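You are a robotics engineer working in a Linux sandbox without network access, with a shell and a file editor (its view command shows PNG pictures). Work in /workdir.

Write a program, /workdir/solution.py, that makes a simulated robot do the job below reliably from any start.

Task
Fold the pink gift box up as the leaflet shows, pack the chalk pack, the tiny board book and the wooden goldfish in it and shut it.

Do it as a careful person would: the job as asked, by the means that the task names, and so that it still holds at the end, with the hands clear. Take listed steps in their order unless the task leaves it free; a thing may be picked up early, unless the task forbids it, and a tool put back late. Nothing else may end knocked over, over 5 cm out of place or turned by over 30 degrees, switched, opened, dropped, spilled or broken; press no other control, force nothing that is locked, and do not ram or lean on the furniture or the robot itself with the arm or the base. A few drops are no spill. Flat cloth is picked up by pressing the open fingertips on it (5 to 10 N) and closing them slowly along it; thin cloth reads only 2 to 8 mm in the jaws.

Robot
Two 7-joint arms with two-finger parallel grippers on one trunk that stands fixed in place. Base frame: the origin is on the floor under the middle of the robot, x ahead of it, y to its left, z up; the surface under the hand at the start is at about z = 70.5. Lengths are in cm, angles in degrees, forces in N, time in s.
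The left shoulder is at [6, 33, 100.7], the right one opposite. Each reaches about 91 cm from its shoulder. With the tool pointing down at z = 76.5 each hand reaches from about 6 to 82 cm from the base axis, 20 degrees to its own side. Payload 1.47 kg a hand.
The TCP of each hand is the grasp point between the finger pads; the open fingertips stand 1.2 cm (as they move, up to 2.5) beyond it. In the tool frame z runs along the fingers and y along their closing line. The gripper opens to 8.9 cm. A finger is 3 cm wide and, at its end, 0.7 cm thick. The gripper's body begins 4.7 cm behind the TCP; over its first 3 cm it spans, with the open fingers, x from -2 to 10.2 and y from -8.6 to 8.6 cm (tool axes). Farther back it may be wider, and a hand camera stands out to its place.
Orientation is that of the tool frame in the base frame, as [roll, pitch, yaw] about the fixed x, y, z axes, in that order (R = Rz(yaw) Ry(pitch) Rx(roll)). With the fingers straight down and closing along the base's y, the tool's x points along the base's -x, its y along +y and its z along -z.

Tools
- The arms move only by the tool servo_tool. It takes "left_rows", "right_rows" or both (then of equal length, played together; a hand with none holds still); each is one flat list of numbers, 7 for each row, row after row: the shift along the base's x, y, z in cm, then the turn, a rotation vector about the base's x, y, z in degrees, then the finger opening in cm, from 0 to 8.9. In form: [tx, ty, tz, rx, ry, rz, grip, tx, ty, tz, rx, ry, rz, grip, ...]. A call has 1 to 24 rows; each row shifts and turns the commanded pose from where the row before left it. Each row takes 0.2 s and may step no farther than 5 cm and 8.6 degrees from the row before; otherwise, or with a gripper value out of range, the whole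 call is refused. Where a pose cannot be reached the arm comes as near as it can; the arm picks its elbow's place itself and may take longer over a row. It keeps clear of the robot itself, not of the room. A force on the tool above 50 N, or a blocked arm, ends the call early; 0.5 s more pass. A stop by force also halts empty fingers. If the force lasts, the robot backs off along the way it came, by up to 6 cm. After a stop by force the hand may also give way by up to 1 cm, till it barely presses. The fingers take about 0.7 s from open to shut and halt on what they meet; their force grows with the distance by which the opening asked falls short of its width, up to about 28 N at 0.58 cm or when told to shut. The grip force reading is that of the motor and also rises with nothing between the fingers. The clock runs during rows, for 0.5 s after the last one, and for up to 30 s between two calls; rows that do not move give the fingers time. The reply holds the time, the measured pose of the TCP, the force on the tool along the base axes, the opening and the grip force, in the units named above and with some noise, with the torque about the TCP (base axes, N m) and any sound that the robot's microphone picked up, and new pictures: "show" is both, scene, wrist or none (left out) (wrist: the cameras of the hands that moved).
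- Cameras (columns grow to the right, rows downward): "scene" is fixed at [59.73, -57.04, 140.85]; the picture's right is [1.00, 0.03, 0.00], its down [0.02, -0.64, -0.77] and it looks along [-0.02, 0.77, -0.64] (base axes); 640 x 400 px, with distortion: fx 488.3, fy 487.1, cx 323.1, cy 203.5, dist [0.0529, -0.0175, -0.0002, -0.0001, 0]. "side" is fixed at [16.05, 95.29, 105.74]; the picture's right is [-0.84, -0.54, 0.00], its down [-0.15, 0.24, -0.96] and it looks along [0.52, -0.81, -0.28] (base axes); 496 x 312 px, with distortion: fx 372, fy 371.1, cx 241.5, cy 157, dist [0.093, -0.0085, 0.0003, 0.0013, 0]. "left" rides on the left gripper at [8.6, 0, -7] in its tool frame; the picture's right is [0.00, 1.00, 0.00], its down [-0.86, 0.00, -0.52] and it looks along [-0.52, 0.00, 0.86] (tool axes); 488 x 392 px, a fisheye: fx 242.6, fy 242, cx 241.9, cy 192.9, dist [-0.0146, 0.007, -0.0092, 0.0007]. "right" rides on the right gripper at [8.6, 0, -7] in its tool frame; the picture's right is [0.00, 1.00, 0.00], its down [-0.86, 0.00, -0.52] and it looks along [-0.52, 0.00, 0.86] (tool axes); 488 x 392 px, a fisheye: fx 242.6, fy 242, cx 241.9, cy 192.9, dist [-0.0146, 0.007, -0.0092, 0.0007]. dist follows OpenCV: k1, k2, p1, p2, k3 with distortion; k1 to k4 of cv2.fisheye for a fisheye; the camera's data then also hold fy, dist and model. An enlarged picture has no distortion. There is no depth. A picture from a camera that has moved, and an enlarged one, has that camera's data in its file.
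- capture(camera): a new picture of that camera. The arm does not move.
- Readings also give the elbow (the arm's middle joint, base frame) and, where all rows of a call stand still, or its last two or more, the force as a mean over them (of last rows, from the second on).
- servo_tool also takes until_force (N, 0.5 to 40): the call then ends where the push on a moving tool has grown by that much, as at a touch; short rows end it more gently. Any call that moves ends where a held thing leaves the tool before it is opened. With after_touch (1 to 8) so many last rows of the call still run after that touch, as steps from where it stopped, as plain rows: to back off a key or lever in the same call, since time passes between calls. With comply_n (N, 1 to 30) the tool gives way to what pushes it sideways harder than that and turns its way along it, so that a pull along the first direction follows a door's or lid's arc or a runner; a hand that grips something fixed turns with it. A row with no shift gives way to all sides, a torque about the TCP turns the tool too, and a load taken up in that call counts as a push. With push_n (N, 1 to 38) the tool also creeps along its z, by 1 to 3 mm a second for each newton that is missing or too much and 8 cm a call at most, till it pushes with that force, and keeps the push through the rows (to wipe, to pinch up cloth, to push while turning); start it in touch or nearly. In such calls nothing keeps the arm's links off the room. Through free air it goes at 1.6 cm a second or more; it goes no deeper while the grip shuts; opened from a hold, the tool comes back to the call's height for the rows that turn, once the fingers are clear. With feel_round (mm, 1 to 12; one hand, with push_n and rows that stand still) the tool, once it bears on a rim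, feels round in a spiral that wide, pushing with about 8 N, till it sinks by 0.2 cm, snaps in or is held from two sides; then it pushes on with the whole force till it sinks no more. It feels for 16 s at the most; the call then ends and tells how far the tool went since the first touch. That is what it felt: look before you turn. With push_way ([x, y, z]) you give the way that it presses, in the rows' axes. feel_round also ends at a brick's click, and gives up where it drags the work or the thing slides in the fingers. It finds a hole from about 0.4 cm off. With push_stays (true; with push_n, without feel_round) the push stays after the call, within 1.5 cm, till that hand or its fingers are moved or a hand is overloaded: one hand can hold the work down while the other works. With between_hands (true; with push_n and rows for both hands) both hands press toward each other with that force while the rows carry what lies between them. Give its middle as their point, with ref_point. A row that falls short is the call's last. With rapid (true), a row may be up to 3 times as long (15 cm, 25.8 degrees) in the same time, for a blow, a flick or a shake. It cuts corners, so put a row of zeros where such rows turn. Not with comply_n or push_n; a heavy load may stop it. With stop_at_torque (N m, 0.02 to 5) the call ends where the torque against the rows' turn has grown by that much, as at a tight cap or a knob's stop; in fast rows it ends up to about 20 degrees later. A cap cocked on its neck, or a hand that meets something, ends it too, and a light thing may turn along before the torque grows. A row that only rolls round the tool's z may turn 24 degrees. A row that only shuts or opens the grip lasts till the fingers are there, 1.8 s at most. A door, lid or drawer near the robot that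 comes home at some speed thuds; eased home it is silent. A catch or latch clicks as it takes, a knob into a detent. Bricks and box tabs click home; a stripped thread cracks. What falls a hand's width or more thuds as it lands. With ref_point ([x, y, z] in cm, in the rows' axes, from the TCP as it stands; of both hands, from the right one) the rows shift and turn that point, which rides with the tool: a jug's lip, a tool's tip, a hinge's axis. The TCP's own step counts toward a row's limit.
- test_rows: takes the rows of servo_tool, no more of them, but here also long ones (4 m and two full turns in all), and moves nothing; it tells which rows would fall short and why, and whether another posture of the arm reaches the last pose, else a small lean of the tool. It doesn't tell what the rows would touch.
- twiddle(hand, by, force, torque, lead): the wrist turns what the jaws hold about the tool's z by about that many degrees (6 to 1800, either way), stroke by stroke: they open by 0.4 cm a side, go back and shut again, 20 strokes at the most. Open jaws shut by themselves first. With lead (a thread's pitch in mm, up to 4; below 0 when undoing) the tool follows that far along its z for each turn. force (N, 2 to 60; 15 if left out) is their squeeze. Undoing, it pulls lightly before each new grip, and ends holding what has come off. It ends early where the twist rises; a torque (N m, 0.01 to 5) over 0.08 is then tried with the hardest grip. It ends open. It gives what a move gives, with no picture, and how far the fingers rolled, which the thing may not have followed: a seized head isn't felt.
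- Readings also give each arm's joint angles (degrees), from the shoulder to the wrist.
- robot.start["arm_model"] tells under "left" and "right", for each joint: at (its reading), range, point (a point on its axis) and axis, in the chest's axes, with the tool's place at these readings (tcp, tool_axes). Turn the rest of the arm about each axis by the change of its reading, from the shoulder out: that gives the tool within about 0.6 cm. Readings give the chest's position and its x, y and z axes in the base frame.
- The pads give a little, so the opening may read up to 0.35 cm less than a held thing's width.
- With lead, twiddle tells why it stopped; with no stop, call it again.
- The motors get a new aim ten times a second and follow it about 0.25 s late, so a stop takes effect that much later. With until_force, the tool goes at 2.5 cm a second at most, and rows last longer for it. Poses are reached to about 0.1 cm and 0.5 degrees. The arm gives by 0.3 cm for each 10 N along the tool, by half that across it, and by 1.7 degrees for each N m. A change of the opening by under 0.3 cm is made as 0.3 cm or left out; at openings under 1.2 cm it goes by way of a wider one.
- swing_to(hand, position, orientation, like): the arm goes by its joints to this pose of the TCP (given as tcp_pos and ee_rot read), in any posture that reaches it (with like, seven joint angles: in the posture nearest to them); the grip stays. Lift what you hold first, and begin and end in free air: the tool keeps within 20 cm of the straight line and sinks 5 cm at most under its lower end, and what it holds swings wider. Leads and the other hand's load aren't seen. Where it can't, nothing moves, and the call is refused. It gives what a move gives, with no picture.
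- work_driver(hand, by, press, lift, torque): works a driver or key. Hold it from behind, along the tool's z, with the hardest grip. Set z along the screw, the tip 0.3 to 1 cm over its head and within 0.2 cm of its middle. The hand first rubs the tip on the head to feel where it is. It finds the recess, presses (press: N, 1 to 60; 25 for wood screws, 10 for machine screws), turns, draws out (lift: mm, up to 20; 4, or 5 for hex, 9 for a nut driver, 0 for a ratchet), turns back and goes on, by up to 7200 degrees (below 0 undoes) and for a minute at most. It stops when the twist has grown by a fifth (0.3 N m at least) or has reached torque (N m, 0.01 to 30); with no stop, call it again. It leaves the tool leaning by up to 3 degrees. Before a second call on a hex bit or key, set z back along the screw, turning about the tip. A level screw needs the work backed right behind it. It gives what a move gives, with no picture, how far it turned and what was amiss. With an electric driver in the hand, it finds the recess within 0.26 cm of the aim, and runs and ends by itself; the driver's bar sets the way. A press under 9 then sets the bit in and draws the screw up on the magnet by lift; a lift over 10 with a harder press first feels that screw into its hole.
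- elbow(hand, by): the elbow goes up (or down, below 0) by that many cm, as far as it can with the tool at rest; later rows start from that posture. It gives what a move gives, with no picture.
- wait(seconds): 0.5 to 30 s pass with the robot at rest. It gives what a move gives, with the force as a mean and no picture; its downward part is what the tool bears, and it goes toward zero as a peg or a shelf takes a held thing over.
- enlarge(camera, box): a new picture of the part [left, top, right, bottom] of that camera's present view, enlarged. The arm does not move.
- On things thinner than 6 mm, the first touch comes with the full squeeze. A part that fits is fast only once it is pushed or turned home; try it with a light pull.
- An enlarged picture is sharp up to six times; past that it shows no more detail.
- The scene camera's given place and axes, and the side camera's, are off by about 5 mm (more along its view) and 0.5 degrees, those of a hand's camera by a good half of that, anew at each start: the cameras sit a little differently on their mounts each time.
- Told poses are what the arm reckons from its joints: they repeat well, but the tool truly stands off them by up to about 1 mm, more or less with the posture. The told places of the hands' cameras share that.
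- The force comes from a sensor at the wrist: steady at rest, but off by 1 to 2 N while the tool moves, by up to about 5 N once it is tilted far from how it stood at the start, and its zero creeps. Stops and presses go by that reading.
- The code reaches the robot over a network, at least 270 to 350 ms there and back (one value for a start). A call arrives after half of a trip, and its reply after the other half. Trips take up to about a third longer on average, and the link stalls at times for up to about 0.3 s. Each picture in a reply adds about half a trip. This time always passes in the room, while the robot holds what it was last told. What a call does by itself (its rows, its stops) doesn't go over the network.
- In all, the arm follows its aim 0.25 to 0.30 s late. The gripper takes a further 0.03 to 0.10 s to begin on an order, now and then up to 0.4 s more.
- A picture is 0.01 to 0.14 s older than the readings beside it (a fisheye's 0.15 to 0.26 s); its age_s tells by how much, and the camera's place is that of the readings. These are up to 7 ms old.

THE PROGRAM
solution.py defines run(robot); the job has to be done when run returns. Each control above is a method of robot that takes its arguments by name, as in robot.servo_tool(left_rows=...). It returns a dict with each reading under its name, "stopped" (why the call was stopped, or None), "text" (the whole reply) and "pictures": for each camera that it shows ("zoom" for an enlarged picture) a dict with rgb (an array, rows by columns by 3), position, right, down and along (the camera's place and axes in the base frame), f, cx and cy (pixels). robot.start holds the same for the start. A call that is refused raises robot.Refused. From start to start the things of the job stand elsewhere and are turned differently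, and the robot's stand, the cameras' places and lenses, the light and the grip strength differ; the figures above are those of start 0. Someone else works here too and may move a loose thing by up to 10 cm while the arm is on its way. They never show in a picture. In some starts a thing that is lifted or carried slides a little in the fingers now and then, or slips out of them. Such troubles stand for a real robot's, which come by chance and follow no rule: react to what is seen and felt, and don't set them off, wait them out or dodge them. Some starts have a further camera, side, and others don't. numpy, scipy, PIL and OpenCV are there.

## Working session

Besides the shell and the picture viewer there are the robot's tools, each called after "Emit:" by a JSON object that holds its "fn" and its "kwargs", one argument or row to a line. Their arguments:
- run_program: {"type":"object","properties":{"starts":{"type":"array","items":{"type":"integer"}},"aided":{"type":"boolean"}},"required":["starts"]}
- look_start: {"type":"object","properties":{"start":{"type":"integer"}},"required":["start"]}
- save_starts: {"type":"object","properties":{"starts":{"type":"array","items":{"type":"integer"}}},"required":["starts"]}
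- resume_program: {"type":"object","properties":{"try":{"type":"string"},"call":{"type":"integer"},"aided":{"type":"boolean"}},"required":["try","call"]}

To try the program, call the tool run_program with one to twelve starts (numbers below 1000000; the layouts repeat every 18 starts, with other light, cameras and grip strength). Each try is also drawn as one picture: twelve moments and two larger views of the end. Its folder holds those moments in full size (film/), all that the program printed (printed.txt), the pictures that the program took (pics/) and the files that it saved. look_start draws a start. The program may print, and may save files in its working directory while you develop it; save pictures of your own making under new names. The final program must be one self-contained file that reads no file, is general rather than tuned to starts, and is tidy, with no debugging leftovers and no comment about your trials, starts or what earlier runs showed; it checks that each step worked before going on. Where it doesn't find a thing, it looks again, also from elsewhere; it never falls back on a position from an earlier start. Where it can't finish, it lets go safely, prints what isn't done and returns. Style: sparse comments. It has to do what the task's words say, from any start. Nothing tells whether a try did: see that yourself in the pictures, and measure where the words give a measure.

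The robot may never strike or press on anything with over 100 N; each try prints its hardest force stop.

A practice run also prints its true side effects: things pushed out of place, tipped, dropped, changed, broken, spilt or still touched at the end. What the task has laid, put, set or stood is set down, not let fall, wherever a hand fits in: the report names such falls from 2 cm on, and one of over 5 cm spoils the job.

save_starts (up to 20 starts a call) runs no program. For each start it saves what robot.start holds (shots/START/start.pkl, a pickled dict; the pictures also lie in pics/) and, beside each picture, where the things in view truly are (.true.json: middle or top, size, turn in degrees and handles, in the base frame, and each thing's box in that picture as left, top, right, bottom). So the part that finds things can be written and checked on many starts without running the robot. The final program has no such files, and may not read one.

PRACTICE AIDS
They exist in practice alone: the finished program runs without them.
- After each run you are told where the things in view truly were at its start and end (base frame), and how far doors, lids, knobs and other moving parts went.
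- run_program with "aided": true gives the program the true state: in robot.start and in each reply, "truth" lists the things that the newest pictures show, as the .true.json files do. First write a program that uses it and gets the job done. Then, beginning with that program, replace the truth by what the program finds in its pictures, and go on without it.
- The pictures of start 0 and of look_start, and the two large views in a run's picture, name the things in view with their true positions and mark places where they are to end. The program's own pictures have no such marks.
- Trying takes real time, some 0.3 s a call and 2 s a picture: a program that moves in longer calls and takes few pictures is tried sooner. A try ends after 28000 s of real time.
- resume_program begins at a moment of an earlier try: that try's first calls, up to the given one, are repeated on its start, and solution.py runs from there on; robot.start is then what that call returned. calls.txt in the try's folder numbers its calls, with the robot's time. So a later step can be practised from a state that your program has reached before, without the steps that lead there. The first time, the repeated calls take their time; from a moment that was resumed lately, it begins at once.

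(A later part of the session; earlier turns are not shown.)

```bash
cd /workdir; cat src/c_ways.py; cat src/d_ops.py
```

```text
# ---------------------------------------------------------------- ways of the fingertips (box frame, left side)

FINGERTIPS = np.array([(x * a, y * b, z) for a in (1, -1) for b in (1, -1) for x, y, z in (
    (1.2, 0.65, 0), (1.48, 0.65, -0.12), (1.6, 0.65, -0.4), (0.7, 1.3, -1.0))])


def holder_pose(u, v, camera):
    """Shut fingers, leaning out to the side, that stand on the card at (u, v)."""
    return tips_at(vec(u, v - 0.5, CARD + 0.42), tool(camera, 40, 90), 0.0)


def poke(point, normal, R):
    """Shut fingers that touch a face at this point."""
    return tips_at(point - normal * np.max(FINGERTIPS @ R.T @ normal), R, 0.0)


def pad_behind(edge, along, normal, R, grip, depth, outward):
    """The outer pad behind a panel's edge, with the fingertip `depth` past that edge."""
    if R[:, 2] @ normal < 0:
        return tips_at(edge + depth * R[:, 2], R, grip, outward)
    return tips_at(edge - depth * along - 1.3 * abs(R[:, 0] @ normal) * normal, R, grip, outward)


def front_way(a):
    edge, axes = outside_at("front", {"front": a}, -11.15, 3.5)
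    R = rot(-np.interp(a, [0, 45, 90], [30, 15, 0]) * V) @ rot(-np.interp(a, [45, 100], [0, 15]) * U) @ tool(90)
    grip = np.interp(a, [60, 110], [5.5, 3.0])
    return pad_behind(edge, -axes[:, 0], axes[:, 2], R, grip, np.interp(a, [0, 45], [2.0, 1.3]), -U)


def back_lift_way(a, lid):
    """The outer pad under the flap's left edge; it turns to stay flat on that edge."""
    edge, _ = outside_at("flap", {"back": a, "lid": lid}, np.interp(a, [0, 62], [23.5, 24.5]), 7.2)
    R = rot(-34 * U) @ tool(-np.degrees(np.arctan2(sind(34) * sind(a + lid), cosd(a + lid))))
    return tips_at(edge + min(2.6, (edge[2] - 0.55) / cosd(34)) * R[:, 2], R, 4.0, U + V)


def back_way(a, lid, u, lean=0.0):
    """Shut fingers behind the lid with their tips at u; short of upright their side meets the flap's edge."""
    edge, axes = outside_at("lid", {"back": a, "lid": lid}, 26.75, -2)
    R = tool(0, lean, 0)
    if a + lid + lean < 90:
        return tips_at(edge + R @ vec(1.6, 0, 27.15 - u), R, 0.0)
    return poke(edge - (26.75 - u) * axes[:, 0], axes[:, 2], R)


def clamp_pose(grip):
    return tips_at(vec(-5.4, 4.2, 3.2), tool(90, 30, 90), grip)


def ear_way(wall, wall_angle, b):
    """Shut fingers low on the ear, where their push hardly tilts its wall."""
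    ear, front = "left " + wall + " ear", wall == "front"
    point, axes = outside_at(ear, {wall: wall_angle, ear: b}, -7.4 if front else 7.1, 12.1)
    toward = np.interp(b, [90, 150], [110, 95]) if front else np.interp(b, [0, 70, 150], [62, 118, 128])
    return poke(point, axes[:, 2], tool(20, 48, toward))


def lid_grip(back, lid, grip, u=20.3, v=3.5, out=0):
    """The pads on the lid from above; they lie across its crease with the flap."""
    point, axes = outside_at("lid", {"back": back, "lid": lid}, u, v)
    R = rot(-(back + lid - 90) * V) @ tool(90, out, 90)
    return tips_at(point + CARD / 2 * axes[:, 2], R, CARD)[:2] + (grip,)


def wing_way(back, lid, b):
    point, axes = outside_at("left wing", {"back": back, "lid": lid, "left wing": b}, 17.3, 11.4)
    toward = np.interp(b, [0, 70, 160], [70, 110, 135])
    return poke(point, axes[:, 2], tool(toward + 180, 68, toward))


def flap_grip(back, lid, f, grip):
    """From the side, so that bending the flap only rolls the wrist."""
    point, axes = outside_at("flap", {"back": back, "lid": lid, "flap": f}, 25.5, 4.5)
    R = rot(-(back + lid + f - 90) * V) @ tool(90, 82, 90)
    return tips_at(point + CARD / 2 * axes[:, 2], R, CARD)[:2] + (grip,)


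def side_tool(out, forward):
    return rot(-out * U) @ rot(-forward * V) @ tool(0)


def side_angles(a, b):
    top = np.interp(b, [0, 26, 48, 115, 162, 180], [0, 14, 27, 97, 97, 82])
    return {"left outer": a, "left top": top, "left inner": b - top}


def side_edge_way(b, out):
    """The tip of the outer pad on the free edge of the side, which lies on the table or is bent up by b."""
    edge, _ = outside_at("left inner", side_angles(0, b), -1.5, 20.82)
    return tips_at(edge + 0.09 * Z, side_tool(out, 0), 5.0, V)


def side_way(a, b, depth):
    """The outer pad behind the inner wall, with the outer wall raised by a and the inner one by b more."""
    edge, axes = outside_at("left inner", side_angles(a, b), -1.5, 20.82)
    R = side_tool(38, np.interp(a, [40, 85], [0, 15]))
    return pad_behind(edge, axes[:, 1], axes[:, 2], R, 5.0, depth, V)


def side_fork_way(a, b):
    """The inner finger rolls the inner wall over while the outer one backs the outer wall."""
    point, axes = outside_at("left inner", side_angles(a, b), -1.5, 15.31 + np.interp(b, [90, 150, 180], [2.8, 4.2, 3.55]))
    out = np.interp(a + b, [140, 180, 225], [36, 25, 0])
    R = side_tool(out, np.interp(out, [10, 36], [24, 15]))
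    point = point - 1.3 * abs(R[:, 0] @ axes[:, 2]) * axes[:, 2]
    outer = np.interp(b, [50, 90, 120, 180], [10.4, 9.4, 9.15, 8.97]) + 8 * cosd(a)
    return tips_at(point, R, min(4.5, (outer - point[1]) / cosd(out)), -V)


def side_grip(grip):
    return tips_at(vec(-2.0, 8.5, 3.9), side_tool(0, 22), 0.94)[:2] + (grip,)


def flap_press(back, lid, f):
    """The tip of the front finger on the flap; the other finger waits behind the lid."""
    point, _ = outside_at("flap", {"back": back, "lid": lid, "flap": f}, 21.55 + np.interp(f, [45, 90], [3.4, 3.9]), 0)
    return tips_at(point + vec(np.interp(f, [80, 100], [0.65, 0]), 0, 0.3), tool(90, 15, 90), 4.6, -U)


def flap_fork(back, lid, down, gap):
    """The back finger behind the lid, the front one `gap` before it, their tips `down` under the flap's crease."""
    point, axes = outside_at("lid", {"back": back, "lid": lid}, 21.55 - down, 0)
    R = rot(-(back + lid - 90) * V) @ tool(90, 15, 90)
    return tips_at(point - 0.25 * min(1, gap / 2) * axes[:, 2], R, gap, -axes[:, 2])


def apex_way(lid, down=0.0):
    """The flat end of the shut fingers on the crease between lid and flap."""
    point, _ = outside_at("lid", {"back": 90, "lid": lid}, 21.55, 2.0)
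    return tips_at(point + vec(np.interp(lid, [0, 60, 90], [-0.2, 0.3, 1.3]), 0, np.interp(lid, [0, 90], [0.15, 0]) - down), tool(180), 0.0)


def guide_pose(u):
    return poke(vec(u, 2.5, 7.8), U, tool(30, 48, 120))


# ---------------------------------------------------------------- the job

class Job:
    def __init__(self, robot):
        self.bot = Robot(robot)
        self.box = None

    def go(self, s, way, **options):
        return self.bot.move(s, self.box.world(way, s), **options)

    def glide(self, s, pose):
        self.bot.glide(s, self.box.world([pose], s)[0])

    def rise(self, s, height):
        p, R, grip = self.bot.aim[s]
        self.bot.move(s, [(p + max(0, TABLE + height - p[2]) * Z, R, grip)])

    def drag(self, goal):
        bot, start = self.bot, self.box.place.copy()
        pose = tips_at(vec(0, 11.7, CARD), tool(90), 8.4)
        self.glide(1, shifted(pose, 10 * Z))
        self.go(1, [shifted(pose, 1.2 * Z)])
        self.go(1, [shifted(pose, -0.5 * Z)], step=0.3, until_force=4)
        push = dict(push_n=12, push_way=[0, 0, -1])
        bot.stay(1, 5, **push)
        sunk = (bot.aim[1][0] - self.box.world([pose])[0][0])[2] * Z
        way = [shifted(Box(*(start + (goal - start) * f)).world([pose])[0], sunk) for f in span(0, 1, 0.2)[1:]]
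        bot.move(1, way, step=0.7, turn=2.5, rest=2, **push)
        self.let_go(1)
        self.box.place = goal

    def hold(self, s, u, v, camera, force=22):
        bot, pose = self.bot, holder_pose(u, v, camera)
        self.glide(s, shifted(pose, 9 * Z))
        self.go(s, [shifted(pose, 3 * Z)])
        bot.settle(s)
        self.go(s, [shifted(pose, 0.8 * Z)])
        self.go(s, [shifted(pose, -0.6 * Z)], step=0.3, until_force=4)
        slack = np.zeros(3)
        for rows in (10, 4, 4):
            bot.move(s, [shifted(bot.aim[s], slack)], rest=rows, push_n=force, push_way=[0, 0, -1], push_stays=True)
            slack = bot.force(s) * [1, 1, 0] / 35
            note("hold", bot.force(s))
            if np.linalg.norm(slack) < 0.04:
                break

    def let_go(self, s, height=12):
        self.bot.move(s, [shifted(self.bot.aim[s], 2 * Z)], step=0.5)
        self.rise(s, height)
        self.rise(s, height)
        self.bot.settle(s)

    def table_under(self, s, pose):
        """Sets the fingertip of this pose on the table; returns how far that is from where it should be."""
        self.glide(s, shifted(pose, 8 * Z))
        self.go(s, [shifted(pose, 2.5 * Z)])
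        self.bot.settle(s)
        self.go(s, [shifted(pose, 0.6 * Z)])
        self.go(s, [shifted(pose, -0.5 * Z)], step=0.15, until_force=2.5)
        off = self.bot.pose(s)[0][2] - TABLE - pose[0][2] - 0.03
        note("table", off)
        self.go(s, [shifted(pose, off * Z)], step=0.2)
        return off * Z

    def prise(self, s, panel, edge, outward, crease, R, force, top):
        """Lifts a flat edge by friction until its crease keeps a bend."""
        bot = self.bot

        def at(a, past):
            point, axes = outside_at(panel, {crease: a}, *(edge - past * outward)[:2])
            return shifted(poke(point, -outward, R), 0.65 * abs(R[:, 1] @ Z) * Z), -axes @ outward

        off = self.table_under(s, at(0, -0.7)[0])
        self.go(s, [shifted(at(0, 0.3)[0], off)], step=0.2)
        mirror = self.box.axes @ (FLIP if s < 0 else np.eye(3))
        bot.stay(s, 6, push_n=force, push_way=(mirror @ at(0, 0)[1]).tolist())
        watch(self, s, "edge")
        bot.aim[s] = self.box.world([at(0, 0.3)[0]], s)[0]
        for a in np.linspace(0, top, 4)[:-1]:
            self.go(s, [at(a + top / 3 * f, 0.3)[0] for f in (0.5, 1)], step=0.3, push_n=force,
                    push_way=(mirror @ at(a + top / 6, 0)[1]).tolist())
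            watch(self, s, "prise %d" % (a + top / 3))
            if np.linalg.norm(bot.force(s)) < 2:
                break
        self.go(s, [shifted(self.planned(s), 2.5 * outward)], step=0.5)
        bot.settle(s)

    def fold_front(self):
        self.glide(-1, shifted(front_way(0), vec(-3, 0, 8)))
        self.go(-1, [shifted(front_way(0), vec(-3, 0, 0))])
        self.go(-1, [front_way(a) for a in span(0, 45, 5)], step=0.6)
        watch(self, -1, "front 45")
        self.go(-1, [front_way(a) for a in span(45, 148, 6)], step=0.7, rest=2)
        watch(self, -1, "front")
        self.bot.call("wait", seconds=20)
        self.go(-1, [front_way(a) for a in span(148, 76, 6)], step=0.6)
        self.rise(-1, 12)

    def prise_lid(self):
        self.prise(1, "left wing", vec(20.2, 10.2, 0), vec(0.948, 0.317, 0), "lid", tool(108.5), 8.5, 51)

    def lift_back(self):
        rest = self.box.angles["lid"]
        way = [back_lift_way(a, np.interp(a, [0, 15], [rest, rest + 20])) for a in np.r_[span(0, 15, 3), span(19, 63, 4)]]
        outside = shifted(way[0], 2.5 * V)
        self.glide(1, shifted(outside, 6 * Z))
        self.go(1, [shifted(outside, 1.5 * Z)])
        self.bot.settle(1)
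        self.go(1, [outside, way[0]], step=0.5)
        watch(self, 1, "under")
        self.go(1, way[:6], step=0.8)
        watch(self, 1, "back 15")
        self.go(1, way[6:12], step=1.2)
        watch(self, 1, "back 40")
        self.go(1, way[12:], step=1.2, rest=2)
        watch(self, 1, "back 63")
        self.go(1, way[:5:-1], step=1.2)
        self.go(1, [shifted(way[6], 5 * V)])

    def planned(self, s):
        p, R, grip = self.bot.aim[s]
        M = np.eye(3) if s > 0 else FLIP
        return M @ self.box.axes.T @ (p - self.box.centre), M @ self.box.axes.T @ R @ M, grip

    def push_back(self, keys, dwell):
        way = [back_way(*key) for a, b in zip(keys, keys[1:]) for key in np.linspace(a, b, 12)]
        self.glide(1, shifted(way[0], vec(3, 0, max(7, 24 - way[0][0][2]))))
        self.go(1, [shifted(way[0], 3 * U)])
        self.go(1, way, step=1.3, rest=2)
        watch(self, 1, "back")
        self.bot.call("wait", seconds=dwell)
        self.go(1, [pose for pose in way[::-1] if pose[0][0] < 9] + [shifted(way[0], 2 * U)], step=1.3)
        self.rise(1, 26)

    def fold_back(self):
        now, lid = self.box.angles["back"], self.box.angles["lid"]
        self.push_back([(now, lid, 23.0, 0), (60, lid + 15, 23.6, 0), (95, lid + 15, 24.4, 0), (128, lid + 15, 25.4, 0)], 5)

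    def crease_back(self):
        now, lid = self.box.angles["back"], self.box.angles["lid"]
        self.push_back([(now, lid, 12, max(15, 112 - now - lid)), (100, lid, 12, 15), (143, lid, 11.6, 5)], 20)

    def clamp(self, s, goal=None):
        """Takes the front wall, slides the box to the goal and presses it on the table."""
        bot = self.bot
        self.glide(s, shifted(clamp_pose(3.5), 9 * Z))
        self.go(s, [shifted(clamp_pose(3.5), 5 * Z)])
        bot.settle(s)
        self.go(s, [clamp_pose(3.5)], step=1.5)
        self.go(s, [clamp_pose(g) for g in span(3.5, 1.4, 0.35)] + [clamp_pose(0.0)], rest=4)
        watch(self, s, "clamp")
        if goal is not None:
            start = self.box.place
            bot.move(s, [Box(*(start + (goal - start) * f)).world([clamp_pose(0.0)], s)[0] for f in span(0, 1, 0.2)], step=1, turn=3)
            self.box.place = goal
        bot.stay(s, 8, push_n=11, push_way=[0, 0, -1], push_stays=True)
        watch(self, s, "clamped")

    def unclamp(self, s):
        self.bot.aim[s] = self.bot.pose(s)[:2] + (0.0,)
        self.bot.move(s, [self.bot.aim[s][:2] + (3.5,)], rest=3)
        self.let_go(s, 14)

    def fold_ear(self, s, wall):
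        lean, now = self.box.angles[wall], self.box.angles[HAND[s] + " " + wall + " ear"]
        first = ear_way(wall, lean, now - 20)
        self.glide(s, shifted(backed(first, 7), 4 * Z))
        self.go(s, [backed(first, 7), first], step=1.5)
        self.go(s, [ear_way(wall, lean, b) for b in span(now - 20, 90, 8)], step=0.7)
        watch(self, s, wall + " ear")
        self.go(s, [ear_way(wall, lean, b) for b in span(90, 158, 8)], step=0.7, rest=2)
        watch(self, s, wall + " ear")
        self.bot.call("wait", seconds=10)
        self.go(s, [ear_way(wall, lean, b) for b in span(158, 70, 8)], step=0.7)
        self.go(s, [backed(ear_way(wall, lean, 70), 8)], step=1.5)
        self.box.angles[HAND[s] + " " + wall + " ear"] = 90

    def square_lid(self, s):
        """Stands the back wall upright and straightens the lid, so that neither is in the side wall's way."""
        back, lid = self.box.angles["back"], self.box.angles["lid"]
        self.rise(s, 27)
        self.glide(s, backed(lid_grip(back, lid, 7.0), 9))
        self.go(s, [lid_grip(back, lid, 7.0)], step=1.5)
        self.go(s, [lid_grip(back, lid, g) for g in span(7.0, 1.4, 0.7)] + [lid_grip(back, lid, 0.0)], rest=4)
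        watch(self, s, "lid grip")
        way = [lid_grip(back + (98 - back) * f, lid + (-20 - lid) * f, 0.0) for f in span(0, 1, 0.1)]
        self.go(s, way, step=0.4, turn=2, rest=4)
        watch(self, s, "lid square")
        self.bot.call("wait", seconds=5)
        self.go(s, [lid_grip(88, -3, 0.0)], step=0.4, turn=2, rest=2)
        watch(self, s, "eased")
        self.go(s, [lid_grip(88, -3, 5.0)], rest=3)
        watch(self, s, "open")
        self.go(s, [backed(lid_grip(88, -3, 5.0), 9)], step=1.5)

    def lift_side(self, s):
        """Friction lifts the edge just enough for the pad to turn in under it; the inner crease stays unbent."""
        bot, mirror = self.bot, self.box.axes @ (FLIP if s < 0 else np.eye(3))
        flat = side_edge_way(0, 8)
        off = self.table_under(s, shifted(flat, 0.7 * V))
        self.go(s, [shifted(flat, off - 0.2 * V)], step=0.2)
        bot.stay(s, 6, push_n=6.5, push_way=(mirror @ -V).tolist())
        watch(self, s, "edge")
        bot.aim[s] = self.box.world([flat], s)[0]
        for lo in (0, 16, 32):
            self.go(s, [side_edge_way(lo + b, 8) for b in (5, 11, 16)], step=0.3, push_n=6.5,
                    push_way=(mirror @ vec(0, -cosd(lo + 2), -sind(lo + 2))).tolist())
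            watch(self, s, "lifted")
        self.go(s, [shifted(self.planned(s), 3.2 * V)], step=0.6)
        bot.settle(s)
        watch(self, s, "free")
        scoop = shifted(side_edge_way(0, 38), off + 0.45 * Z)
        self.go(s, [shifted(scoop, vec(0, 1.2, 1.5)), shifted(scoop, 1.2 * V)], step=1)
        self.go(s, [shifted(scoop, -1.3 * V)], step=0.3)
        watch(self, s, "under")
        self.go(s, [side_way(a, 25, np.interp(a, [10, 40, 90], [2.0, 2.6, 3.0])) for a in span(10, 90, 4)], step=0.7)
        watch(self, s, "outer")
        for lo, hi in ((25, 50), (50, 80), (80, 110)):
            self.go(s, [side_way(90, b, np.interp(b, [25, 110], [3.0, 2.1])) for b in span(lo, hi, 5)], step=0.5)
            watch(self, s, "top %d" % hi)
        self.go(s, [shifted(self.planned(s), vec(0, 3, 5)), shifted(self.planned(s), vec(0, 14, 5))], step=1.2)

    def roll_side(self, s):
        rest = 57
        self.go(s, [side_fork_way(25, rest)])
        self.go(s, [side_fork_way(a, rest + np.interp(a, [50, 90], [0, 15])) for a in span(25, 90, 5)], step=0.7)
        watch(self, s, "fork")
        for lo, hi in ((72, 95), (95, 120), (120, 150), (150, 168), (168, 180)):
            self.go(s, [side_fork_way(90, x) for x in span(lo, hi, 4)], step=0.4, rest=2)
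            watch(self, s, "fork %d" % hi)
        self.go(s, [side_fork_way(90, 180)[:2] + (3.0,)], rest=3)
        self.rise(s, 10)

    def seat_side(self, s):
        """Presses the top of the side wall until its tabs are down in their slots."""
        pose = tips_at(vec(-0.5, 8.15, 6.25), side_tool(0, 0), 0.0)
        self.glide(s, shifted(pose, 4 * Z))
        self.go(s, [shifted(pose, 4 * Z), shifted(pose, 0.5 * Z)], rest=3)
        for force in (5, 19):
            self.bot.stay(s, 10, push_n=force, push_way=[0, 0, -1])
            watch(self, s, "seat %.2f" % (self.bot.tips(s)[2] - TABLE))
        self.let_go(s, 12)

    def take(self, s, toy, place, depth):
        """Grips a toy on the tray by its width, the fingertips `depth` under its top."""
        bot, (length, width, height) = self.bot, TOYS[toy]
        options = []
        for turn in range(0, 360, 90 if length == width else 180):
            pose = tips_at(vec(*place[:2], TRAY + height - depth), tool(place[2] + turn, 10, place[2] + turn), width)
            options.append((bot.arms[s].solve(*pose[:2])[1] * 300 + abs(bot.arms[s].twist(*pose[:2]) - 90 * -s), pose))
        pose = min(options, key=lambda o: o[0])[1]
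        wide = pose[:2] + (width + 2.6,)
        bot.glide(s, shifted(wide, 8 * Z))
        bot.move(s, [shifted(wide, 3 * Z)])
        bot.move(s, [wide], step=1)
        bot.move(s, [pose[:2] + (g,) for g in span(width + 2.6, width - 0.5, 0.5)], rest=3)
        watch(self, s, "took " + toy)
        bot.move(s, [shifted(bot.aim[s], 1.5 * Z)], step=0.5, carrying=True)
        self.rise(s, 11)

    def stow(self, s, toy, v, depth, clear=0.0):
        bot, (_, width, height) = self.bot, TOYS[toy]
        pose = tips_at(vec(0.9, s * v, CARD + height - depth + clear), tool(180, 10, 180), width)[:2] + bot.aim[s][2:]
        over = shifted(pose, (11 - pose[0][2]) * Z)
        self.glide(s, shifted(over, (22 - s * v) * V * -s))
        self.go(s, [over], carrying=True)
        self.go(s, [shifted(pose, 0.8 * Z)], step=1.5, carrying=True)
        self.go(s, [shifted(pose, -0.1 * Z)], step=0.2, until_force=3)
        watch(self, s, "set " + toy)
        bot.move(s, [bot.aim[s][:2] + (width + 0.6,)], rest=3)
        bot.move(s, [shifted(bot.aim[s], 2 * Z)], step=0.7)
        self.rise(s, 11)

    def spread(self, s, v):
        """Opens the fingers between the two toys in the box, to make room for the third."""
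        def at(grip, height=1.2):
            return tips_at(vec(0.9, s * v, height), tool(180, 10, 180), grip)
        self.go(s, [at(0.0, 9)], rest=4)
        self.go(s, [at(0.0, 2.6)])
        self.go(s, [at(0.0)], step=0.3, until_force=3)
        self.go(s, [at(g) for g in span(1.3, 4.6, 0.33)], rest=3)
        watch(self, s, "spread")
        self.go(s, [at(4.0), at(4.0, 9)], step=1.5)

    def pinch_lid(self, s):
        back, lid = self.box.angles["back"], self.box.angles["lid"]
        self.rise(s, 27)
        self.glide(s, backed(lid_grip(back, lid, 7.0, 20.5, 3.0, 30), 9))
        self.go(s, [lid_grip(back, lid, 7.0, 20.5, 3.0, 30)], step=1.5)
        self.go(s, [lid_grip(back, lid, g, 20.5, 3.0, 30) for g in span(7.0, 1.4, 0.7)] + [lid_grip(back, lid, 0.0, 20.5, 3.0, 30)], rest=4)
        watch(self, s, "lid grip")

    def fold_wing(self, s, top):
        back, lid = self.box.angles["back"], self.box.angles["lid"]
        first = wing_way(back, lid, -25)
        self.glide(s, shifted(backed(first, 8), 3 * Z))
        self.go(s, [backed(first, 6), first], step=1.5)
        for lo, hi in ((-25, 40), (40, 90), (90, 130), (130, top)):
            self.go(s, [wing_way(back, lid, b) for b in span(lo, hi, 8)], step=0.7, rest=2)
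            watch(self, s, "wing %d" % hi)
        self.bot.call("wait", seconds=10)
        self.go(s, [wing_way(back, lid, b) for b in span(top, 70, 8)], step=0.7)
        self.go(s, [backed(wing_way(back, lid, 70), 8)], step=1.5)

    def unpinch(self, s):
        pose = self.planned(s)[:2] + (5.0,)
        self.go(s, [pose], rest=3)
        self.go(s, [backed(pose, 9)], step=1.5)

    def bend_flap(self, s):
        """Takes the flap alone and turns it about its crease."""
        back, lid = self.box.angles["back"], self.box.angles["lid"]
        self.glide(s, backed(flap_grip(back, lid, 0, 6.0), 9))
        self.go(s, [flap_grip(back, lid, 0, 6.0)], step=1.5)
        self.go(s, [flap_grip(back, lid, 0, g) for g in span(6.0, 1.4, 0.6)] + [flap_grip(back, lid, 0, 0.0)], rest=4)
        watch(self, s, "flap grip")
        for lo, hi in ((0, 50), (50, 75), (75, 92)):
            self.go(s, [flap_grip(back, lid, f, 0.0) for f in span(lo, hi, 4)], turn=4, rest=2)
            watch(self, s, "flap %d" % hi)
        self.bot.call("wait", seconds=5)
        self.go(s, [flap_grip(back, lid, f, 0.0) for f in span(92, 48, 5)], turn=5)
        watch(self, s, "eased")
        self.go(s, [flap_grip(back, lid, 48, 2.0)], rest=3)
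        self.go(s, [backed(flap_grip(back, lid, 48, 2.0), 9)], step=1.5)

    def park(self, s, yaw=90):
        self.glide(s, tips_at(vec(0, 27, 22), tool(yaw, 20, 90), self.bot.aim[s][2]))
        note("  park", s, self.bot.joints(s))
        self.bot.straighten(s)
        note("      ", s, self.bot.joints(s))

    def grip_side(self, s):
        self.glide(s, shifted(backed(side_grip(3.2), 6), 8 * V))
        self.go(s, [backed(side_grip(3.2), 6), side_grip(3.2)], step=1.5)
        self.go(s, [side_grip(g) for g in span(3.2, 1.4, 0.4)] + [side_grip(0.3)], rest=4)
        watch(self, s, "side grip")

    def release_side(self, s):
        self.go(s, [side_grip(3.2)], rest=3)
        self.go(s, [backed(side_grip(3.2), 6), shifted(backed(side_grip(3.2), 6), 10 * V)], step=1.5)

    def crease_flap(self, s):
        back, lid, now = (self.box.angles[name] for name in ("back", "lid", "flap"))
        self.rise(s, 26)
        self.glide(s, shifted(flap_press(back, lid, now), 6 * Z))
        self.go(s, [shifted(flap_press(back, lid, now), 1.5 * Z)], step=1.5)
        for lo, hi in ((now, 70), (70, 95), (95, 130)):
            self.go(s, [flap_press(back, lid, f) for f in span(lo, hi, 6)], step=0.5, rest=2)
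            watch(self, s, "press %d" % hi)
        for lo, hi in ((3.5, 2.5), (2.5, 1.3), (1.3, 0)):
            self.go(s, [flap_fork(back, lid, np.interp(g, [2, 3.5], [3.2, 2.5]), g) for g in span(lo, hi, 0.4)], step=0.4, rest=3)
            watch(self, s, "gap %.1f" % hi)
        self.bot.call("wait", seconds=10)
```

```bash
cd /workdir; cat src/z_dev.py; echo ------; cat dev/keep_x10.py; echo ------; cat dev/x11.py; echo ------; cat dev/keep_x12.py; echo -----
```

```text
import builtins, pickle
_LOG = open("log.txt", "w")
np.set_printoptions(precision=2, suppress=True, linewidth=200)
def note(*a): builtins.print(*a, file=_LOG, flush=True)
print = note
NAMES = {"front wall": "front", "back wall": "back", "tuck flap": "flap"}
def _name(t):
    n = t["name"][14:]
    n = NAMES.get(n, n).replace(" outer wall", " outer").replace(" inner wall", " inner").replace(" wall top", " top").replace("lid wing", "wing")
    return n
def true_angles(r): return {_name(t): t["now"] for t in r.get("truth", []) if "now" in t and "gift" in t["name"]}
def short(A): return " ".join("%s=%.0f" % ("".join(w[0] for w in k.split()) if " " in k else k, v) for k, v in sorted(A.items()) if abs(v) > .5)
def true_place(r):
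    T = {t["name"]: t for t in r["truth"]}
    b = T.get("pink gift box")
    if b is None: return None
    yaw = wrap(b["yaw"] + 90); c = np.array(b["centre"][:2]); num = 0; den = 25.
    for n, p in (("front wall", (-5.4, 0)), ("back wall", (5.4, 0)), ("left outer wall", (0, 8.83)), ("right outer wall", (0, -8.83))):
        t = T.get("pink gift box " + n)
        if t: w = np.dot(p, p); num += w * wrap(azimuth(np.array(t["pivot"][:2]) - c) - azimuth(p) - yaw); den += w
    return vec(*c, yaw + num / den), b["tilt"], b["centre"][2]
def true_look(job, tag="look", cam="scene"):
    r = job.bot.call("capture", camera=cam)
    tp = true_place(r); A = true_angles(r)
    if job.box is None: job.box = Box(*tp[0])
    if tp: job.box.place = tp[0]
    job.box.angles.update({k: v for k, v in A.items() if k in PANELS})
    note(tag, "t", job.bot.reading["t"], "n", CALLS[0], tp, short(A), [k for k in A if k not in PANELS])
WATCH = [True]
def watch(job, s, tag):
    bot = job.bot; M = job.box.axes.T
    txt = "  %-10s err %s %s F %s w %.2f" % (tag, M @ (bot.pose(s)[0] - bot.aim[s][0]), rotvec(bot.pose(s)[1] @ bot.aim[s][1].T).round(0), (M @ bot.force(s)).round(1), bot.pose(s)[2])
    if WATCH[0]:
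        r = bot.call("capture", camera="scene")
        if r.get("truth"):
            tp = true_place(r)
            txt += " | " + short(true_angles(r)) + (" | d %s tilt %s" % ((tp[0] - job.box.place).round(1), tp[1]) if tp else "")
    note(txt, "n", CALLS[0])
CALLS = [0]
_call = Robot.call
def _logged(self, control, **a):
    r = _call(self, control, **a); CALLS[0] += 1
    ex = [l for l in r["text"].split("\n") if l.strip() and not l.startswith(("left_", "right_", "t:", "chest", "left joints", "right joints", "stopped", "picture", "Picture", "stops so far"))]
    if control in ("capture", "enlarge"): ex = []
    if ex: note("   !", CALLS[0], [e[:160] for e in ex])
    if r.get("stopped") and "until_force" not in a: note("   stopped", CALLS[0], r["stopped"][:90])
    if r.get("stopped") and "limit" in r["stopped"]: raise SystemExit
    return r
Robot.call = _logged
ARM_MODEL = {'left': {'at': [104.75, -36.23, -76.07, 120.16, -36.75, 73.64, -136.34], 'range': [[-175.0, 175.0], [-116.0, 118.0], [-175.0, 175.0], [-3.0, 181.0], [-175.0, 175.0], [-95.0, 178.0], [-175.0, 175.0]], 'point': [[6.0, 33.0, 0.0], [6.0, 33.0, 0.0], [10.41, 49.75, 23.63], [15.08, 47.47, 24.38], [43.29, 26.89, 20.67], [43.29, 26.89, 20.67], [48.78, 21.64, 10.97]], 'axis': [[0.0, 0.0, -1.0], [0.9671, -0.2545, 0.0], [-0.1504, -0.5716, -0.8066], [0.432, 0.6959, -0.5737], [-0.6932, 0.6631, 0.2823], [0.6913, 0.7225, 0.0003], [0.0002, -0.0007, 1.0]], 'slides': [False, False, False, False, False, False, False], 'tcp': [48.78, 21.65, -4.01], 'tool_axes': [[-1.0, 0.0014, 0.0002], [0.0014, 1.0, 0.0007], [-0.0002, 0.0007, -1.0]]}, 'right': {'at': [64.6, -11.17, -35.09, 120.96, -6.9, 68.36, -147.44], 'range': [[-175.0, 175.0], [-116.0, 118.0], [-175.0, 175.0], [-3.0, 181.0], [-175.0, 175.0], [-95.0, 178.0], [-175.0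, 175.0]], 'point': [[6.0, -33.0, 0.0], [6.0, -33.0, 0.0], [3.57, -38.13, 28.75], [8.1, -35.61, 29.58], [37.82, -17.73, 24.1], [37.82, -17.73, 24.1], [44.23, -13.64, 14.4]], 'axis': [[0.0, 0.0, 1.0], [-0.9033, 0.4289, 0.0], [-0.0831, -0.175, 0.9811], [-0.4972, 0.8604, 0.1114], [0.7833, 0.5004, -0.3688], [-0.5385, 0.8427, -0.0004], [0.0002, -0.0003, -1.0]], 'slides': [False, False, False, False, False, False, False], 'tcp': [44.23, -13.65, -0.58], 'tool_axes': [[-1.0, -0.0003, -0.0002], [-0.0003, 1.0, -0.0003], [0.0002, -0.0003, -1.0]]}}
def dev_job(robot):
    robot.start.setdefault("arm_model", ARM_MODEL)
    robot.start.setdefault("chest position", [0, 0, 100.71])
    return Job(robot)

def need(job, **k):
    for n, (lo, hi) in k.items():
        if not lo <= job.box.angles[n.replace("_", " ")] <= hi: note("UNMET", n); raise SystemExit
def guarded(f):
    def run(robot):
        try: f(robot)
        except SystemExit: pass
    return run

def true_toy(job, toy, cams=("scene", "right", "left")):
    for cam in cams:
        for t in job.bot.call("capture", camera=cam)["truth"]:
            if t["name"] == toy: return vec(*t["centre"][:2], t["yaw"]), t
def toys_in_box(job, cam):
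    for t in job.bot.call("capture", camera=cam)["truth"]:
        if t["name"] in TOYS: note("   ", t["name"], (vec(*t["centre"]) - job.box.centre) @ job.box.axes, wrap(t["yaw"] - job.box.place[2]).round(), t["tilt"])
------
def backing(u): return poke(vec(u, 0, 4.3), -U, tool(-30, 60, 55))
def tuck(u, z, lean=0, out=15, g=7.0):
    tilt = rot(-lean * V)
    return tips_at(vec(u, 0.35 * (out > 0) + 0.8, z), tilt @ tool(90, out, 90), g, -U)
def tuck_arc(a, r, **k): return tuck(5.4 - r * sind(a), 5.94 + r * cosd(a), **k)
@guarded
def run(robot):
    job = dev_job(robot); bot = job.bot; s = -1
    bot.aim[-1] = bot.aim[-1][:2] + (0.3,); bot.aim[1] = bot.aim[1][:2] + (0.0,)
    true_look(job); job.box.angles.update(back=90, lid=-2)
    job.unpinch(1); job.park(1, 0)
    job.release_side(-1); job.park(-1, 90); true_look(job)
    job.glide(1, backed(backing(7.5), 6)); job.go(1, [backing(7.5), backing(6)], step=1.5); job.go(1, [backing(5.54)], step=0.3, rest=2); watch(job, 1, "backing")
    job.bend_flap(-1); true_look(job, "FLAP", "right"); note(bot.reading["right_joint angles"]); need(job, flap=(35, 75))
    job.rise(s, 26)
    job.glide(s, tuck(2.6, 25)); job.go(s, [tuck(2.6, 20.5)], step=1.5); note(bot.reading["right_joint angles"])
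    for u, z in ((2.4, 19.3), (1.3, 17.8), (0.5, 16.4), (0.2, 15.4), (-0.1, 14.6)):
        job.go(s, [tuck(u, z)], step=0.4, rest=2); watch(job, s, "press %.1f" % z)
    keys = [(32.4, 10.25, 0, 15), (45, 10.05, 0, 8), (60, 9.95, 0, 0), (72, 9.9, 5, 0), (78, 9.9, 10, 0), (84, 9.9, 15, 0)]
    for a, b in zip(keys, keys[1:]):
        job.go(s, [tuck_arc(k[0], k[1], lean=k[2], out=k[3]) for k in np.linspace(a, b, 6)[1:]], step=0.4, turn=3, rest=2); watch(job, s, "arc %d" % b[0])
    note(bot.reading["right_joint angles"])
------
def backing(u): return poke(vec(u, 0, 4.3), -U, tool(-30, 60, 55))
def tuck(u, z, lean=0, out=15, g=7.0):
    tilt = rot(-lean * V)
    return tips_at(vec(u, 0.35 * (out > 0) + 0.8, z), tilt @ tool(90, out, 90), g, -U)
def tuck_arc(a, r, **k): return tuck(5.4 - r * sind(a), 5.94 + r * cosd(a), **k)
@guarded
def run(robot):
    job = dev_job(robot); bot = job.bot; s = -1
    true_look(job)
    job.rise(s, 26)
    job.glide(s, tuck(2.6, 25)); job.go(s, [tuck(2.6, 20.5)], step=1.5); note(bot.reading["right_joint angles"])
    for u, z in ((2.4, 19.3), (1.3, 17.8), (0.5, 16.4), (0.2, 15.4), (-0.1, 14.6)):
        job.go(s, [tuck(u, z)], step=0.4, rest=2); watch(job, s, "press %.1f" % z)
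    keys = [(32.4, 10.25, 0, 15), (45, 10.05, 0, 8), (60, 9.95, 0, 0), (72, 9.9, 5, 0), (78, 9.9, 10, 0), (84, 9.9, 15, 0)]
    for a, b in zip(keys, keys[1:]):
        job.go(s, [tuck_arc(k[0], k[1], lean=k[2], out=k[3]) for k in np.linspace(a, b, 6)[1:]], step=0.4, turn=3, rest=2); watch(job, s, "arc %d" % b[0])
    note(bot.reading["right_joint angles"])
------
def wedge(lid, f, on_lid, on_flap, out=0.0, slack=0.0):
    angles = {"back": 90, "lid": lid, "flap": f}
    a, b = outside_at("lid", angles, 21.55 - on_lid, 1)[0], outside_at("flap", angles, 21.55 + on_flap, 1)[0]
    tilt = rot(-np.degrees(np.arctan2(a[2] - b[2], a[0] - b[0])) * V)
    return tips_at(a + tilt @ Z * 1.25 * sind(out), tilt @ tool(90, out, 90), np.linalg.norm(a - b) + slack, U)
def lid_push(lid, lean, grip, on_lid=3.2):
    a = outside_at("lid", {"back": 90, "lid": lid}, 21.55 - on_lid, 1)[0]
    return tips_at(a, rot(-lean * V) @ tool(90), grip, U)
@guarded
def run(robot):
    job = dev_job(robot); bot = job.bot; s = -1
    true_look(job); job.box.place = vec(43.9, 22.6, -3.76)
    keys = [(16, 108, 2.5, 4.2, 15), (18, 109, 2.7, 4.2, 15), (30, 110, 4.2, 4.1, 8), (45, 111, 5.5, 4.0, 0), (56, 111, 5.5, 4.0, 0), (62, 111, 5.5, 3.9, 0), (67, 110, 5.5, 3.6, 0)]
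    for a, b in zip(keys, keys[1:]):
        job.go(s, [wedge(*k) for k in np.linspace(a, b, 6)[1:]], step=0.4, turn=3, rest=2); watch(job, s, "lid %d %d" % b[:2])
    note(bot.reading["right_joint angles"], wedge(*keys[-1]))
    keys = [(67, 15, 5.8, 5.5), (69, 12, 7.0, 5.5), (76, 5, 7.5, 5.2), (83, 0, 7.5, 4.5)]
    for a, b in zip(keys, keys[1:]):
        job.go(s, [lid_push(*k) for k in np.linspace(a, b, 6)[1:]], step=0.4, turn=3, rest=2); watch(job, s, "lid %d" % b[0])
    for h in (1, 8):
        job.go(s, [shifted(lid_push(*keys[-1]), h * Z)], step=0.5, rest=2); watch(job, s, "up %.1f" % h)
    true_look(job, "END", "right")
    pose = tips_at(vec(-3.6, 0, 6.1), tool(90), 0)
    job.go(s, [shifted(pose, 6 * Z)], rest=4)
    job.go(s, [shifted(pose, -0.3 * Z)], step=0.3, until_force=9); watch(job, s, "pressed %.2f" % (bot.tips(s)[2] - TABLE))
    bot.stay(s, 20, push_n=10, push_way=[0, 0, -1]); watch(job, s, "pressed %.2f" % (bot.tips(s)[2] - TABLE))
    job.let_go(s, 16); true_look(job, "END", "right"); bot.call("wait", seconds=30); true_look(job, "END")
-----
```

```bash
cd /workdir; cat r2.py; echo -----; cat chk.py; echo ----; cat t1.py; echo; cat mont.py; ls shots shots/2 shots/2/pics; ls runs | tail -60 | tr '\n' ' '
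```

```text
exec(open('src/a_core.py').read()); exec(open('src/c_ways.py').read())
import pickle,time
st=pickle.load(open('shots/2/start.pkl','rb'))
A={s:Arm(st,n) for s,n in HAND.items()}
def backing(u): return poke(vec(u, 0, 4.3), -U, tool(-30, 60, 55))
ways={
'drag':[tips_at(vec(0, 11.7, CARD), tool(90), 8.4)],
'hold1':[holder_pose(2.8,1.5,0)],
'front':[front_way(a) for a in(0,45,90,148)],
'hold2':[holder_pose(-1.2,2,180)],
'hold3':[holder_pose(0,14.2,180)],
'prise':[poke(vec(20.2,10.2,0),-U,tool(108.5))],
'lift':[back_lift_way(0,20),back_lift_way(63,40)],
'back':[back_way(30,25,23),back_way(60,40,23.6),back_way(128,40,25.4),back_way(70,18,12,24),back_way(143,18,11.6,5)],
'clamp':[shifted(clamp_pose(3.5),9*Z),clamp_pose(0)],
'bear':[shifted(backed(ear_way('back',83,-20),7),4*Z)]+[ear_way('back',83,b) for b in(-20,30,90,158)],
'fear':[shifted(backed(ear_way('front',90,-20),7),4*Z)]+[ear_way('front',90,b) for b in(-20,30,90,158)],
'square':[backed(lid_grip(75,18,7),9),lid_grip(75,18,0),lid_grip(98,-20,0)],
'side':[side_edge_way(0,8),side_way(10,25,2),side_way(50,25,2.6),side_way(90,110,2),side_fork_way(90,120),side_fork_way(90,180)],
'pinch':[backed(lid_grip(90,0,7,20.5,3,30),9),lid_grip(90,0,0,20.5,3,30)],
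'wing':[shifted(backed(wing_way(90,0,-25),8),3*Z)]+[wing_way(90,0,b) for b in(-25,70,160)],
'backing':[backed(backing(7.5),6),backing(5.5)],
'bend':[backed(flap_grip(90,0,0,6),9),flap_grip(90,0,0,0),flap_grip(90,0,92,0)],
'tuck':[tips_at(vec(5,1,25),tool(90,15,90),7),tips_at(vec(-1,1,9),tool(90),7)],
'stow':[tips_at(vec(.9,-3,h),tool(180,10,180),4) for h in(1,11)],
}
if __name__=='__main__':
  XS=(42,48,53,57); YS=(14,22,29,36); PH=(-30,-15,0,15,30)
  for k,w in ways.items():
    for s in (1,-1):
      poses=[p for x in XS for y in YS for ph in PH for p in Box(x,y,ph).world(w,s)]
      poses=[(p+1.5*unit(p-15*R[:,2]-A[s].shoulder),R) for p,R,g in poses]
      q,m=A[s].solve(poses,5); m=m.reshape(len(XS),len(YS),len(PH),-1).max(-1)
      print('%-7s %s '%(k,HAND[s][0])+' || '.join(' '.join(''.join('#' if v<.1 else '.' for v in r) for r in mx) for mx in m))
-----
import sys,glob
exec(open('src/a_core.py').read()); exec(open('src/c_ways.py').read())
def blk(x0,x1,y0,y1,z0,z1,d=.35):
    g=np.array(np.meshgrid(span(x0,x1,d),span(y0,y1,d),span(z0,z1,d))).reshape(3,-1).T
    m=(g==[x0,y0,z0]).any(1)|(g==[x1,y1,z1]).any(1); return g[m]
def quad(a,b,c,d,n=10):
    s,t=np.meshgrid(np.linspace(0,1,n),np.linspace(0,1,n)); s=s.reshape(-1,1);t=t.reshape(-1,1)
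    return (1-s)*(1-t)*np.array(a)+s*(1-t)*np.array(b)+s*t*np.array(c)+(1-s)*t*np.array(d)
def hand(g):
    t=tip_length(g); h=g/2; P={}
    pl=blk(-1.6,1.6,h,h+.65,t-4.1,t,.3); pl=pl[~((abs(pl[:,0])>1.45)&(pl[:,2]>t-.15))]
    f=np.r_[pl,blk(-.8,.8,h+.65,h+1.33,t-4.1,t-.9)]
    P['f+']=f; P['f-']=f*[1,-1,1]
    yk=h+5.1-1.0*(g/8.9)**1.5; zk=-4.4-2.6*(g/8.9)**1.7
    L=np.r_[tuple(np.r_[quad((x,h+.1,t-4.1),(x,h+1.5,t-4.2),(x*.6,yk,zk),(x,.8,-4.7)),quad((x*.6,yk,zk),(x*.6,yk,zk-1),(x*.6,4.8,-9.5),(x*.6,4.8,-4.7),7)] for x in(-1.4,1.4))]
    P['link']=np.r_[L,L*[1,-1,1]]
    B=blk(-1,1,-1,1,0,1,.08); P['body']=np.c_[B[:,0]*(2.2+1.5*np.minimum(1,B[:,2]*1.3)),B[:,1]*(5-B[:,2]),-4.7-10.3*B[:,2]]
    P['blackbox']=blk(-5.7,-3.3,-1.7,1.7,-12,-8,.5)
    P['cam']=np.r_[tuple(quad((9,y,-6.3),(10.4,y,-8.7),(8.4,y,-10),(7,y,-7.7),6) for y in np.linspace(-2,2,7))+(quad((3.3,-.7,-12.3),(3.3,.7,-12.3),(7.7,.7,-9),(7.7,-.7,-9),8),)]
    a,z=np.meshgrid(np.arange(0,360,12),np.arange(-29,-15,1.)); P['wrist']=np.c_[4.5*cosd(a.ravel()),4.5*sind(a.ravel()),z.ravel()]
    return P
def hand_pts(pose): return {k:pose[0]+v@pose[1].T for k,v in hand(pose[2]).items()}
def dist(pts,name,ang):
    R,t=panel_frame(name,ang); q=(pts-t)@R; O=np.array(PANELS[name][3],float); A=O;Bq=np.roll(O,-1,0); e=Bq-A
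    d=q[:,None,:2]-A; s=np.clip((d*e).sum(2)/(e*e).sum(1),0,1); dd=np.linalg.norm(d-s[...,None]*e,axis=2).min(1)
    cr=((A[:,1]>q[:,None,1])!=(Bq[:,1]>q[:,None,1]))&(q[:,None,0]<e[:,0]*(q[:,None,1]-A[:,1])/(e[:,1]+1e-12)+A[:,0])
    dd[cr.sum(1)%2==1]=0
    return np.hypot(dd,np.maximum(abs(q[:,2])-CARD/2,0)).min()
def mirror(p): return (FLIP@p[0],FLIP@p[1]@FLIP,p[2])
from scipy.spatial import cKDTree
def check(tag,steps,other=None,work=(),lim=1.0,edge=-6.5,owork=('floor',)):
    out={}
    def put(k,d,i):
        if k not in out or d<out[k][0]: out[k]=(d,i)
    O=hand_pts(other) if other is not None else {}
    T=cKDTree(np.concatenate(list(O.values()))) if O else None
    for i,pose,ang in steps:
        H=hand_pts(pose)
        for k,p in H.items():
            for n in PANELS:
                if not(k[0]=='f' and n in work): put(k+'/'+n,dist(p,n,ang),i)
            on=p[:,0]>edge
            if on.any(): put(k+'/table',p[on,2].min(),i)
            if T: put('HANDS',T.query(p)[0].min()-2,i)
        for k,p in O.items():
            for n in PANELS:
                if not(k[0]=='f' and n in owork): put('other '+k+'/'+n,dist(p,n,ang),i)
    print(tag,'| hands %.1f@%s'%(out['HANDS'][0]+2,out['HANDS'][1]) if O else '','|','; '.join('%s %.1f@%s'%(k,d,i) for k,(d,i) in sorted(out.items(),key=lambda kv:kv[1][0]) if d<lim and k!='HANDS'))
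----
import pickle,json
exec(open('src/a_core.py').read())
def project(c,P):
    d=np.asarray(P,float)-c['position']; x,y,z=d@c['right'],d@c['down'],d@c['along']
    r=np.hypot(x,y)+1e-9; t=np.arctan2(r,z); k=c['dist']
    sc=t*(1+k[0]*t**2+k[1]*t**4+k[2]*t**6+k[3]*t**8)/r
    return np.stack([c['cx']+c['f']*x*sc,c['cy']+c['fy']*y*sc],-1)
np.set_printoptions(precision=2,suppress=True,linewidth=200)
for s in range(18):
    st=pickle.load(open(f'shots/{s}/start.pkl','rb')); T={}
    for c in ('scene','left','right'):
        j=json.load(open(f'shots/{s}/pics/000_{c}.true.json'))
        for t in (j if isinstance(j,list) else j['things']): T[t['name']]=t
    b=T['pink gift box']; B=Box(*b['centre'][:2],b['yaw']+90); tr=T.get('wooden play tray',{'centre':[0,0],'yaw':0,'size':0})
    line='%2d '%s
    for h in ('left','right'):
        c=st['pictures'][h]; im=cv2.GaussianBlur(c['rgb'].astype('f'),(0,0),1.5)+2
        def f(P):
            p=project(c,P); p=p[(p[:,0]>2)&(p[:,0]<485)&(p[:,1]>2)&(p[:,1]<220)].astype(int)
            if len(p)<3: return '      -      '
            v=im[p[:,1],p[:,0]]; m=np.log(v[:,0]*v[:,2]/v[:,1]**2); t=np.log(v[:,0]/v[:,2])
            return '%5.2f±%.2f %5.2f %3d'%(np.median(m),1.48*np.median(abs(m-np.median(m))),np.median(t),np.median(v[:,1]))
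        g=np.array([(u,v,.28) for u in range(-4,5) for v in range(-19,20)])
        tb=np.array([(u,v,0) for u in range(-3,5) for v in range(23,30)]) if h=='left' else None
        TB=Box(*tr['centre'][:2],tr['yaw'])
        line+=' | '+f(B.point(g))+' t'+f(B.point(tb) if h=='left' else TB.point([(u,v,0) for u in range(-18,19) for v in(-13,13)]))
        if h=='right': line+=' tray'+f(TB.point([(u,v,.6) for u in range(-11,12) for v in(-8,0,8)]))
    print(line, np.round(st['left_tcp_pos']), np.round(st['right_tcp_pos']))

import sys,cv2,numpy as np
# mont.py out scale cols [crop x0,y0,x1,y1|-] files...
out,sc,cols,crop=sys.argv[1],float(sys.argv[2]),int(sys.argv[3]),sys.argv[4]
ims=[]
for f in sys.argv[5:]:
    im=cv2.imread(f)
    if crop!='-':
        x0,y0,x1,y1=map(int,crop.split(',')); im=im[y0:y1,x0:x1]
    im=(255*(im/255.)**0.65).astype(np.uint8)
    im=cv2.resize(im,None,fx=sc,fy=sc,interpolation=cv2.INTER_CUBIC)
    cv2.putText(im,f.split('/')[-1][:-4],(3,12),0,.4,(0,255,255)); ims.append(im)
h=max(i.shape[0] for i in ims); w=max(i.shape[1] for i in ims)
ims=[np.pad(i,((0,h-i.shape[0]),(0,w-i.shape[1]),(0,0))) for i in ims]
while len(ims)%cols: ims.append(ims[0]*0)
cv2.imwrite(out,np.vstack([np.hstack(ims[i:i+cols]) for i in range(0,len(ims),cols)]))
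shots:
0
1
10
11
12
13
14
15
16
17
2
3
4
5
6
7
8
9

shots/2:
pics
start.pkl

shots/2/pics:
000_left.json
000_left.png
000_left.true.json
000_right.json
000_right.png
000_right.true.json
000_scene.json
000_scene.png
000_scene.true.json
000_side.json
000_side.png
000_side.true.json
002_start0 003_start0 004_start0 005_start11 006_start11 007_start11 008_start11 009_start11 010_start11 011_start11 012_start11 013_start11 014_start11 015_start11 016_start11 017_start11 018_start2 019_start2 020_start2 021_start2 022_start2 023_start2 024_start2 025_start2 026_start2 027_start2 028_start2 029_start2 030_start2 031_start2 032_start2 033_start2 034_start2 035_start2 036_start2 037_start2 038_start2 039_start2 040_start2 041_start2 042_start2 043_start2 044_start2 045_start2 046_start2 047_start2 048_start2 049_start2 050_start2 051_start2 052_start2 053_start2 054_start2 055_start2 056_start2 
```

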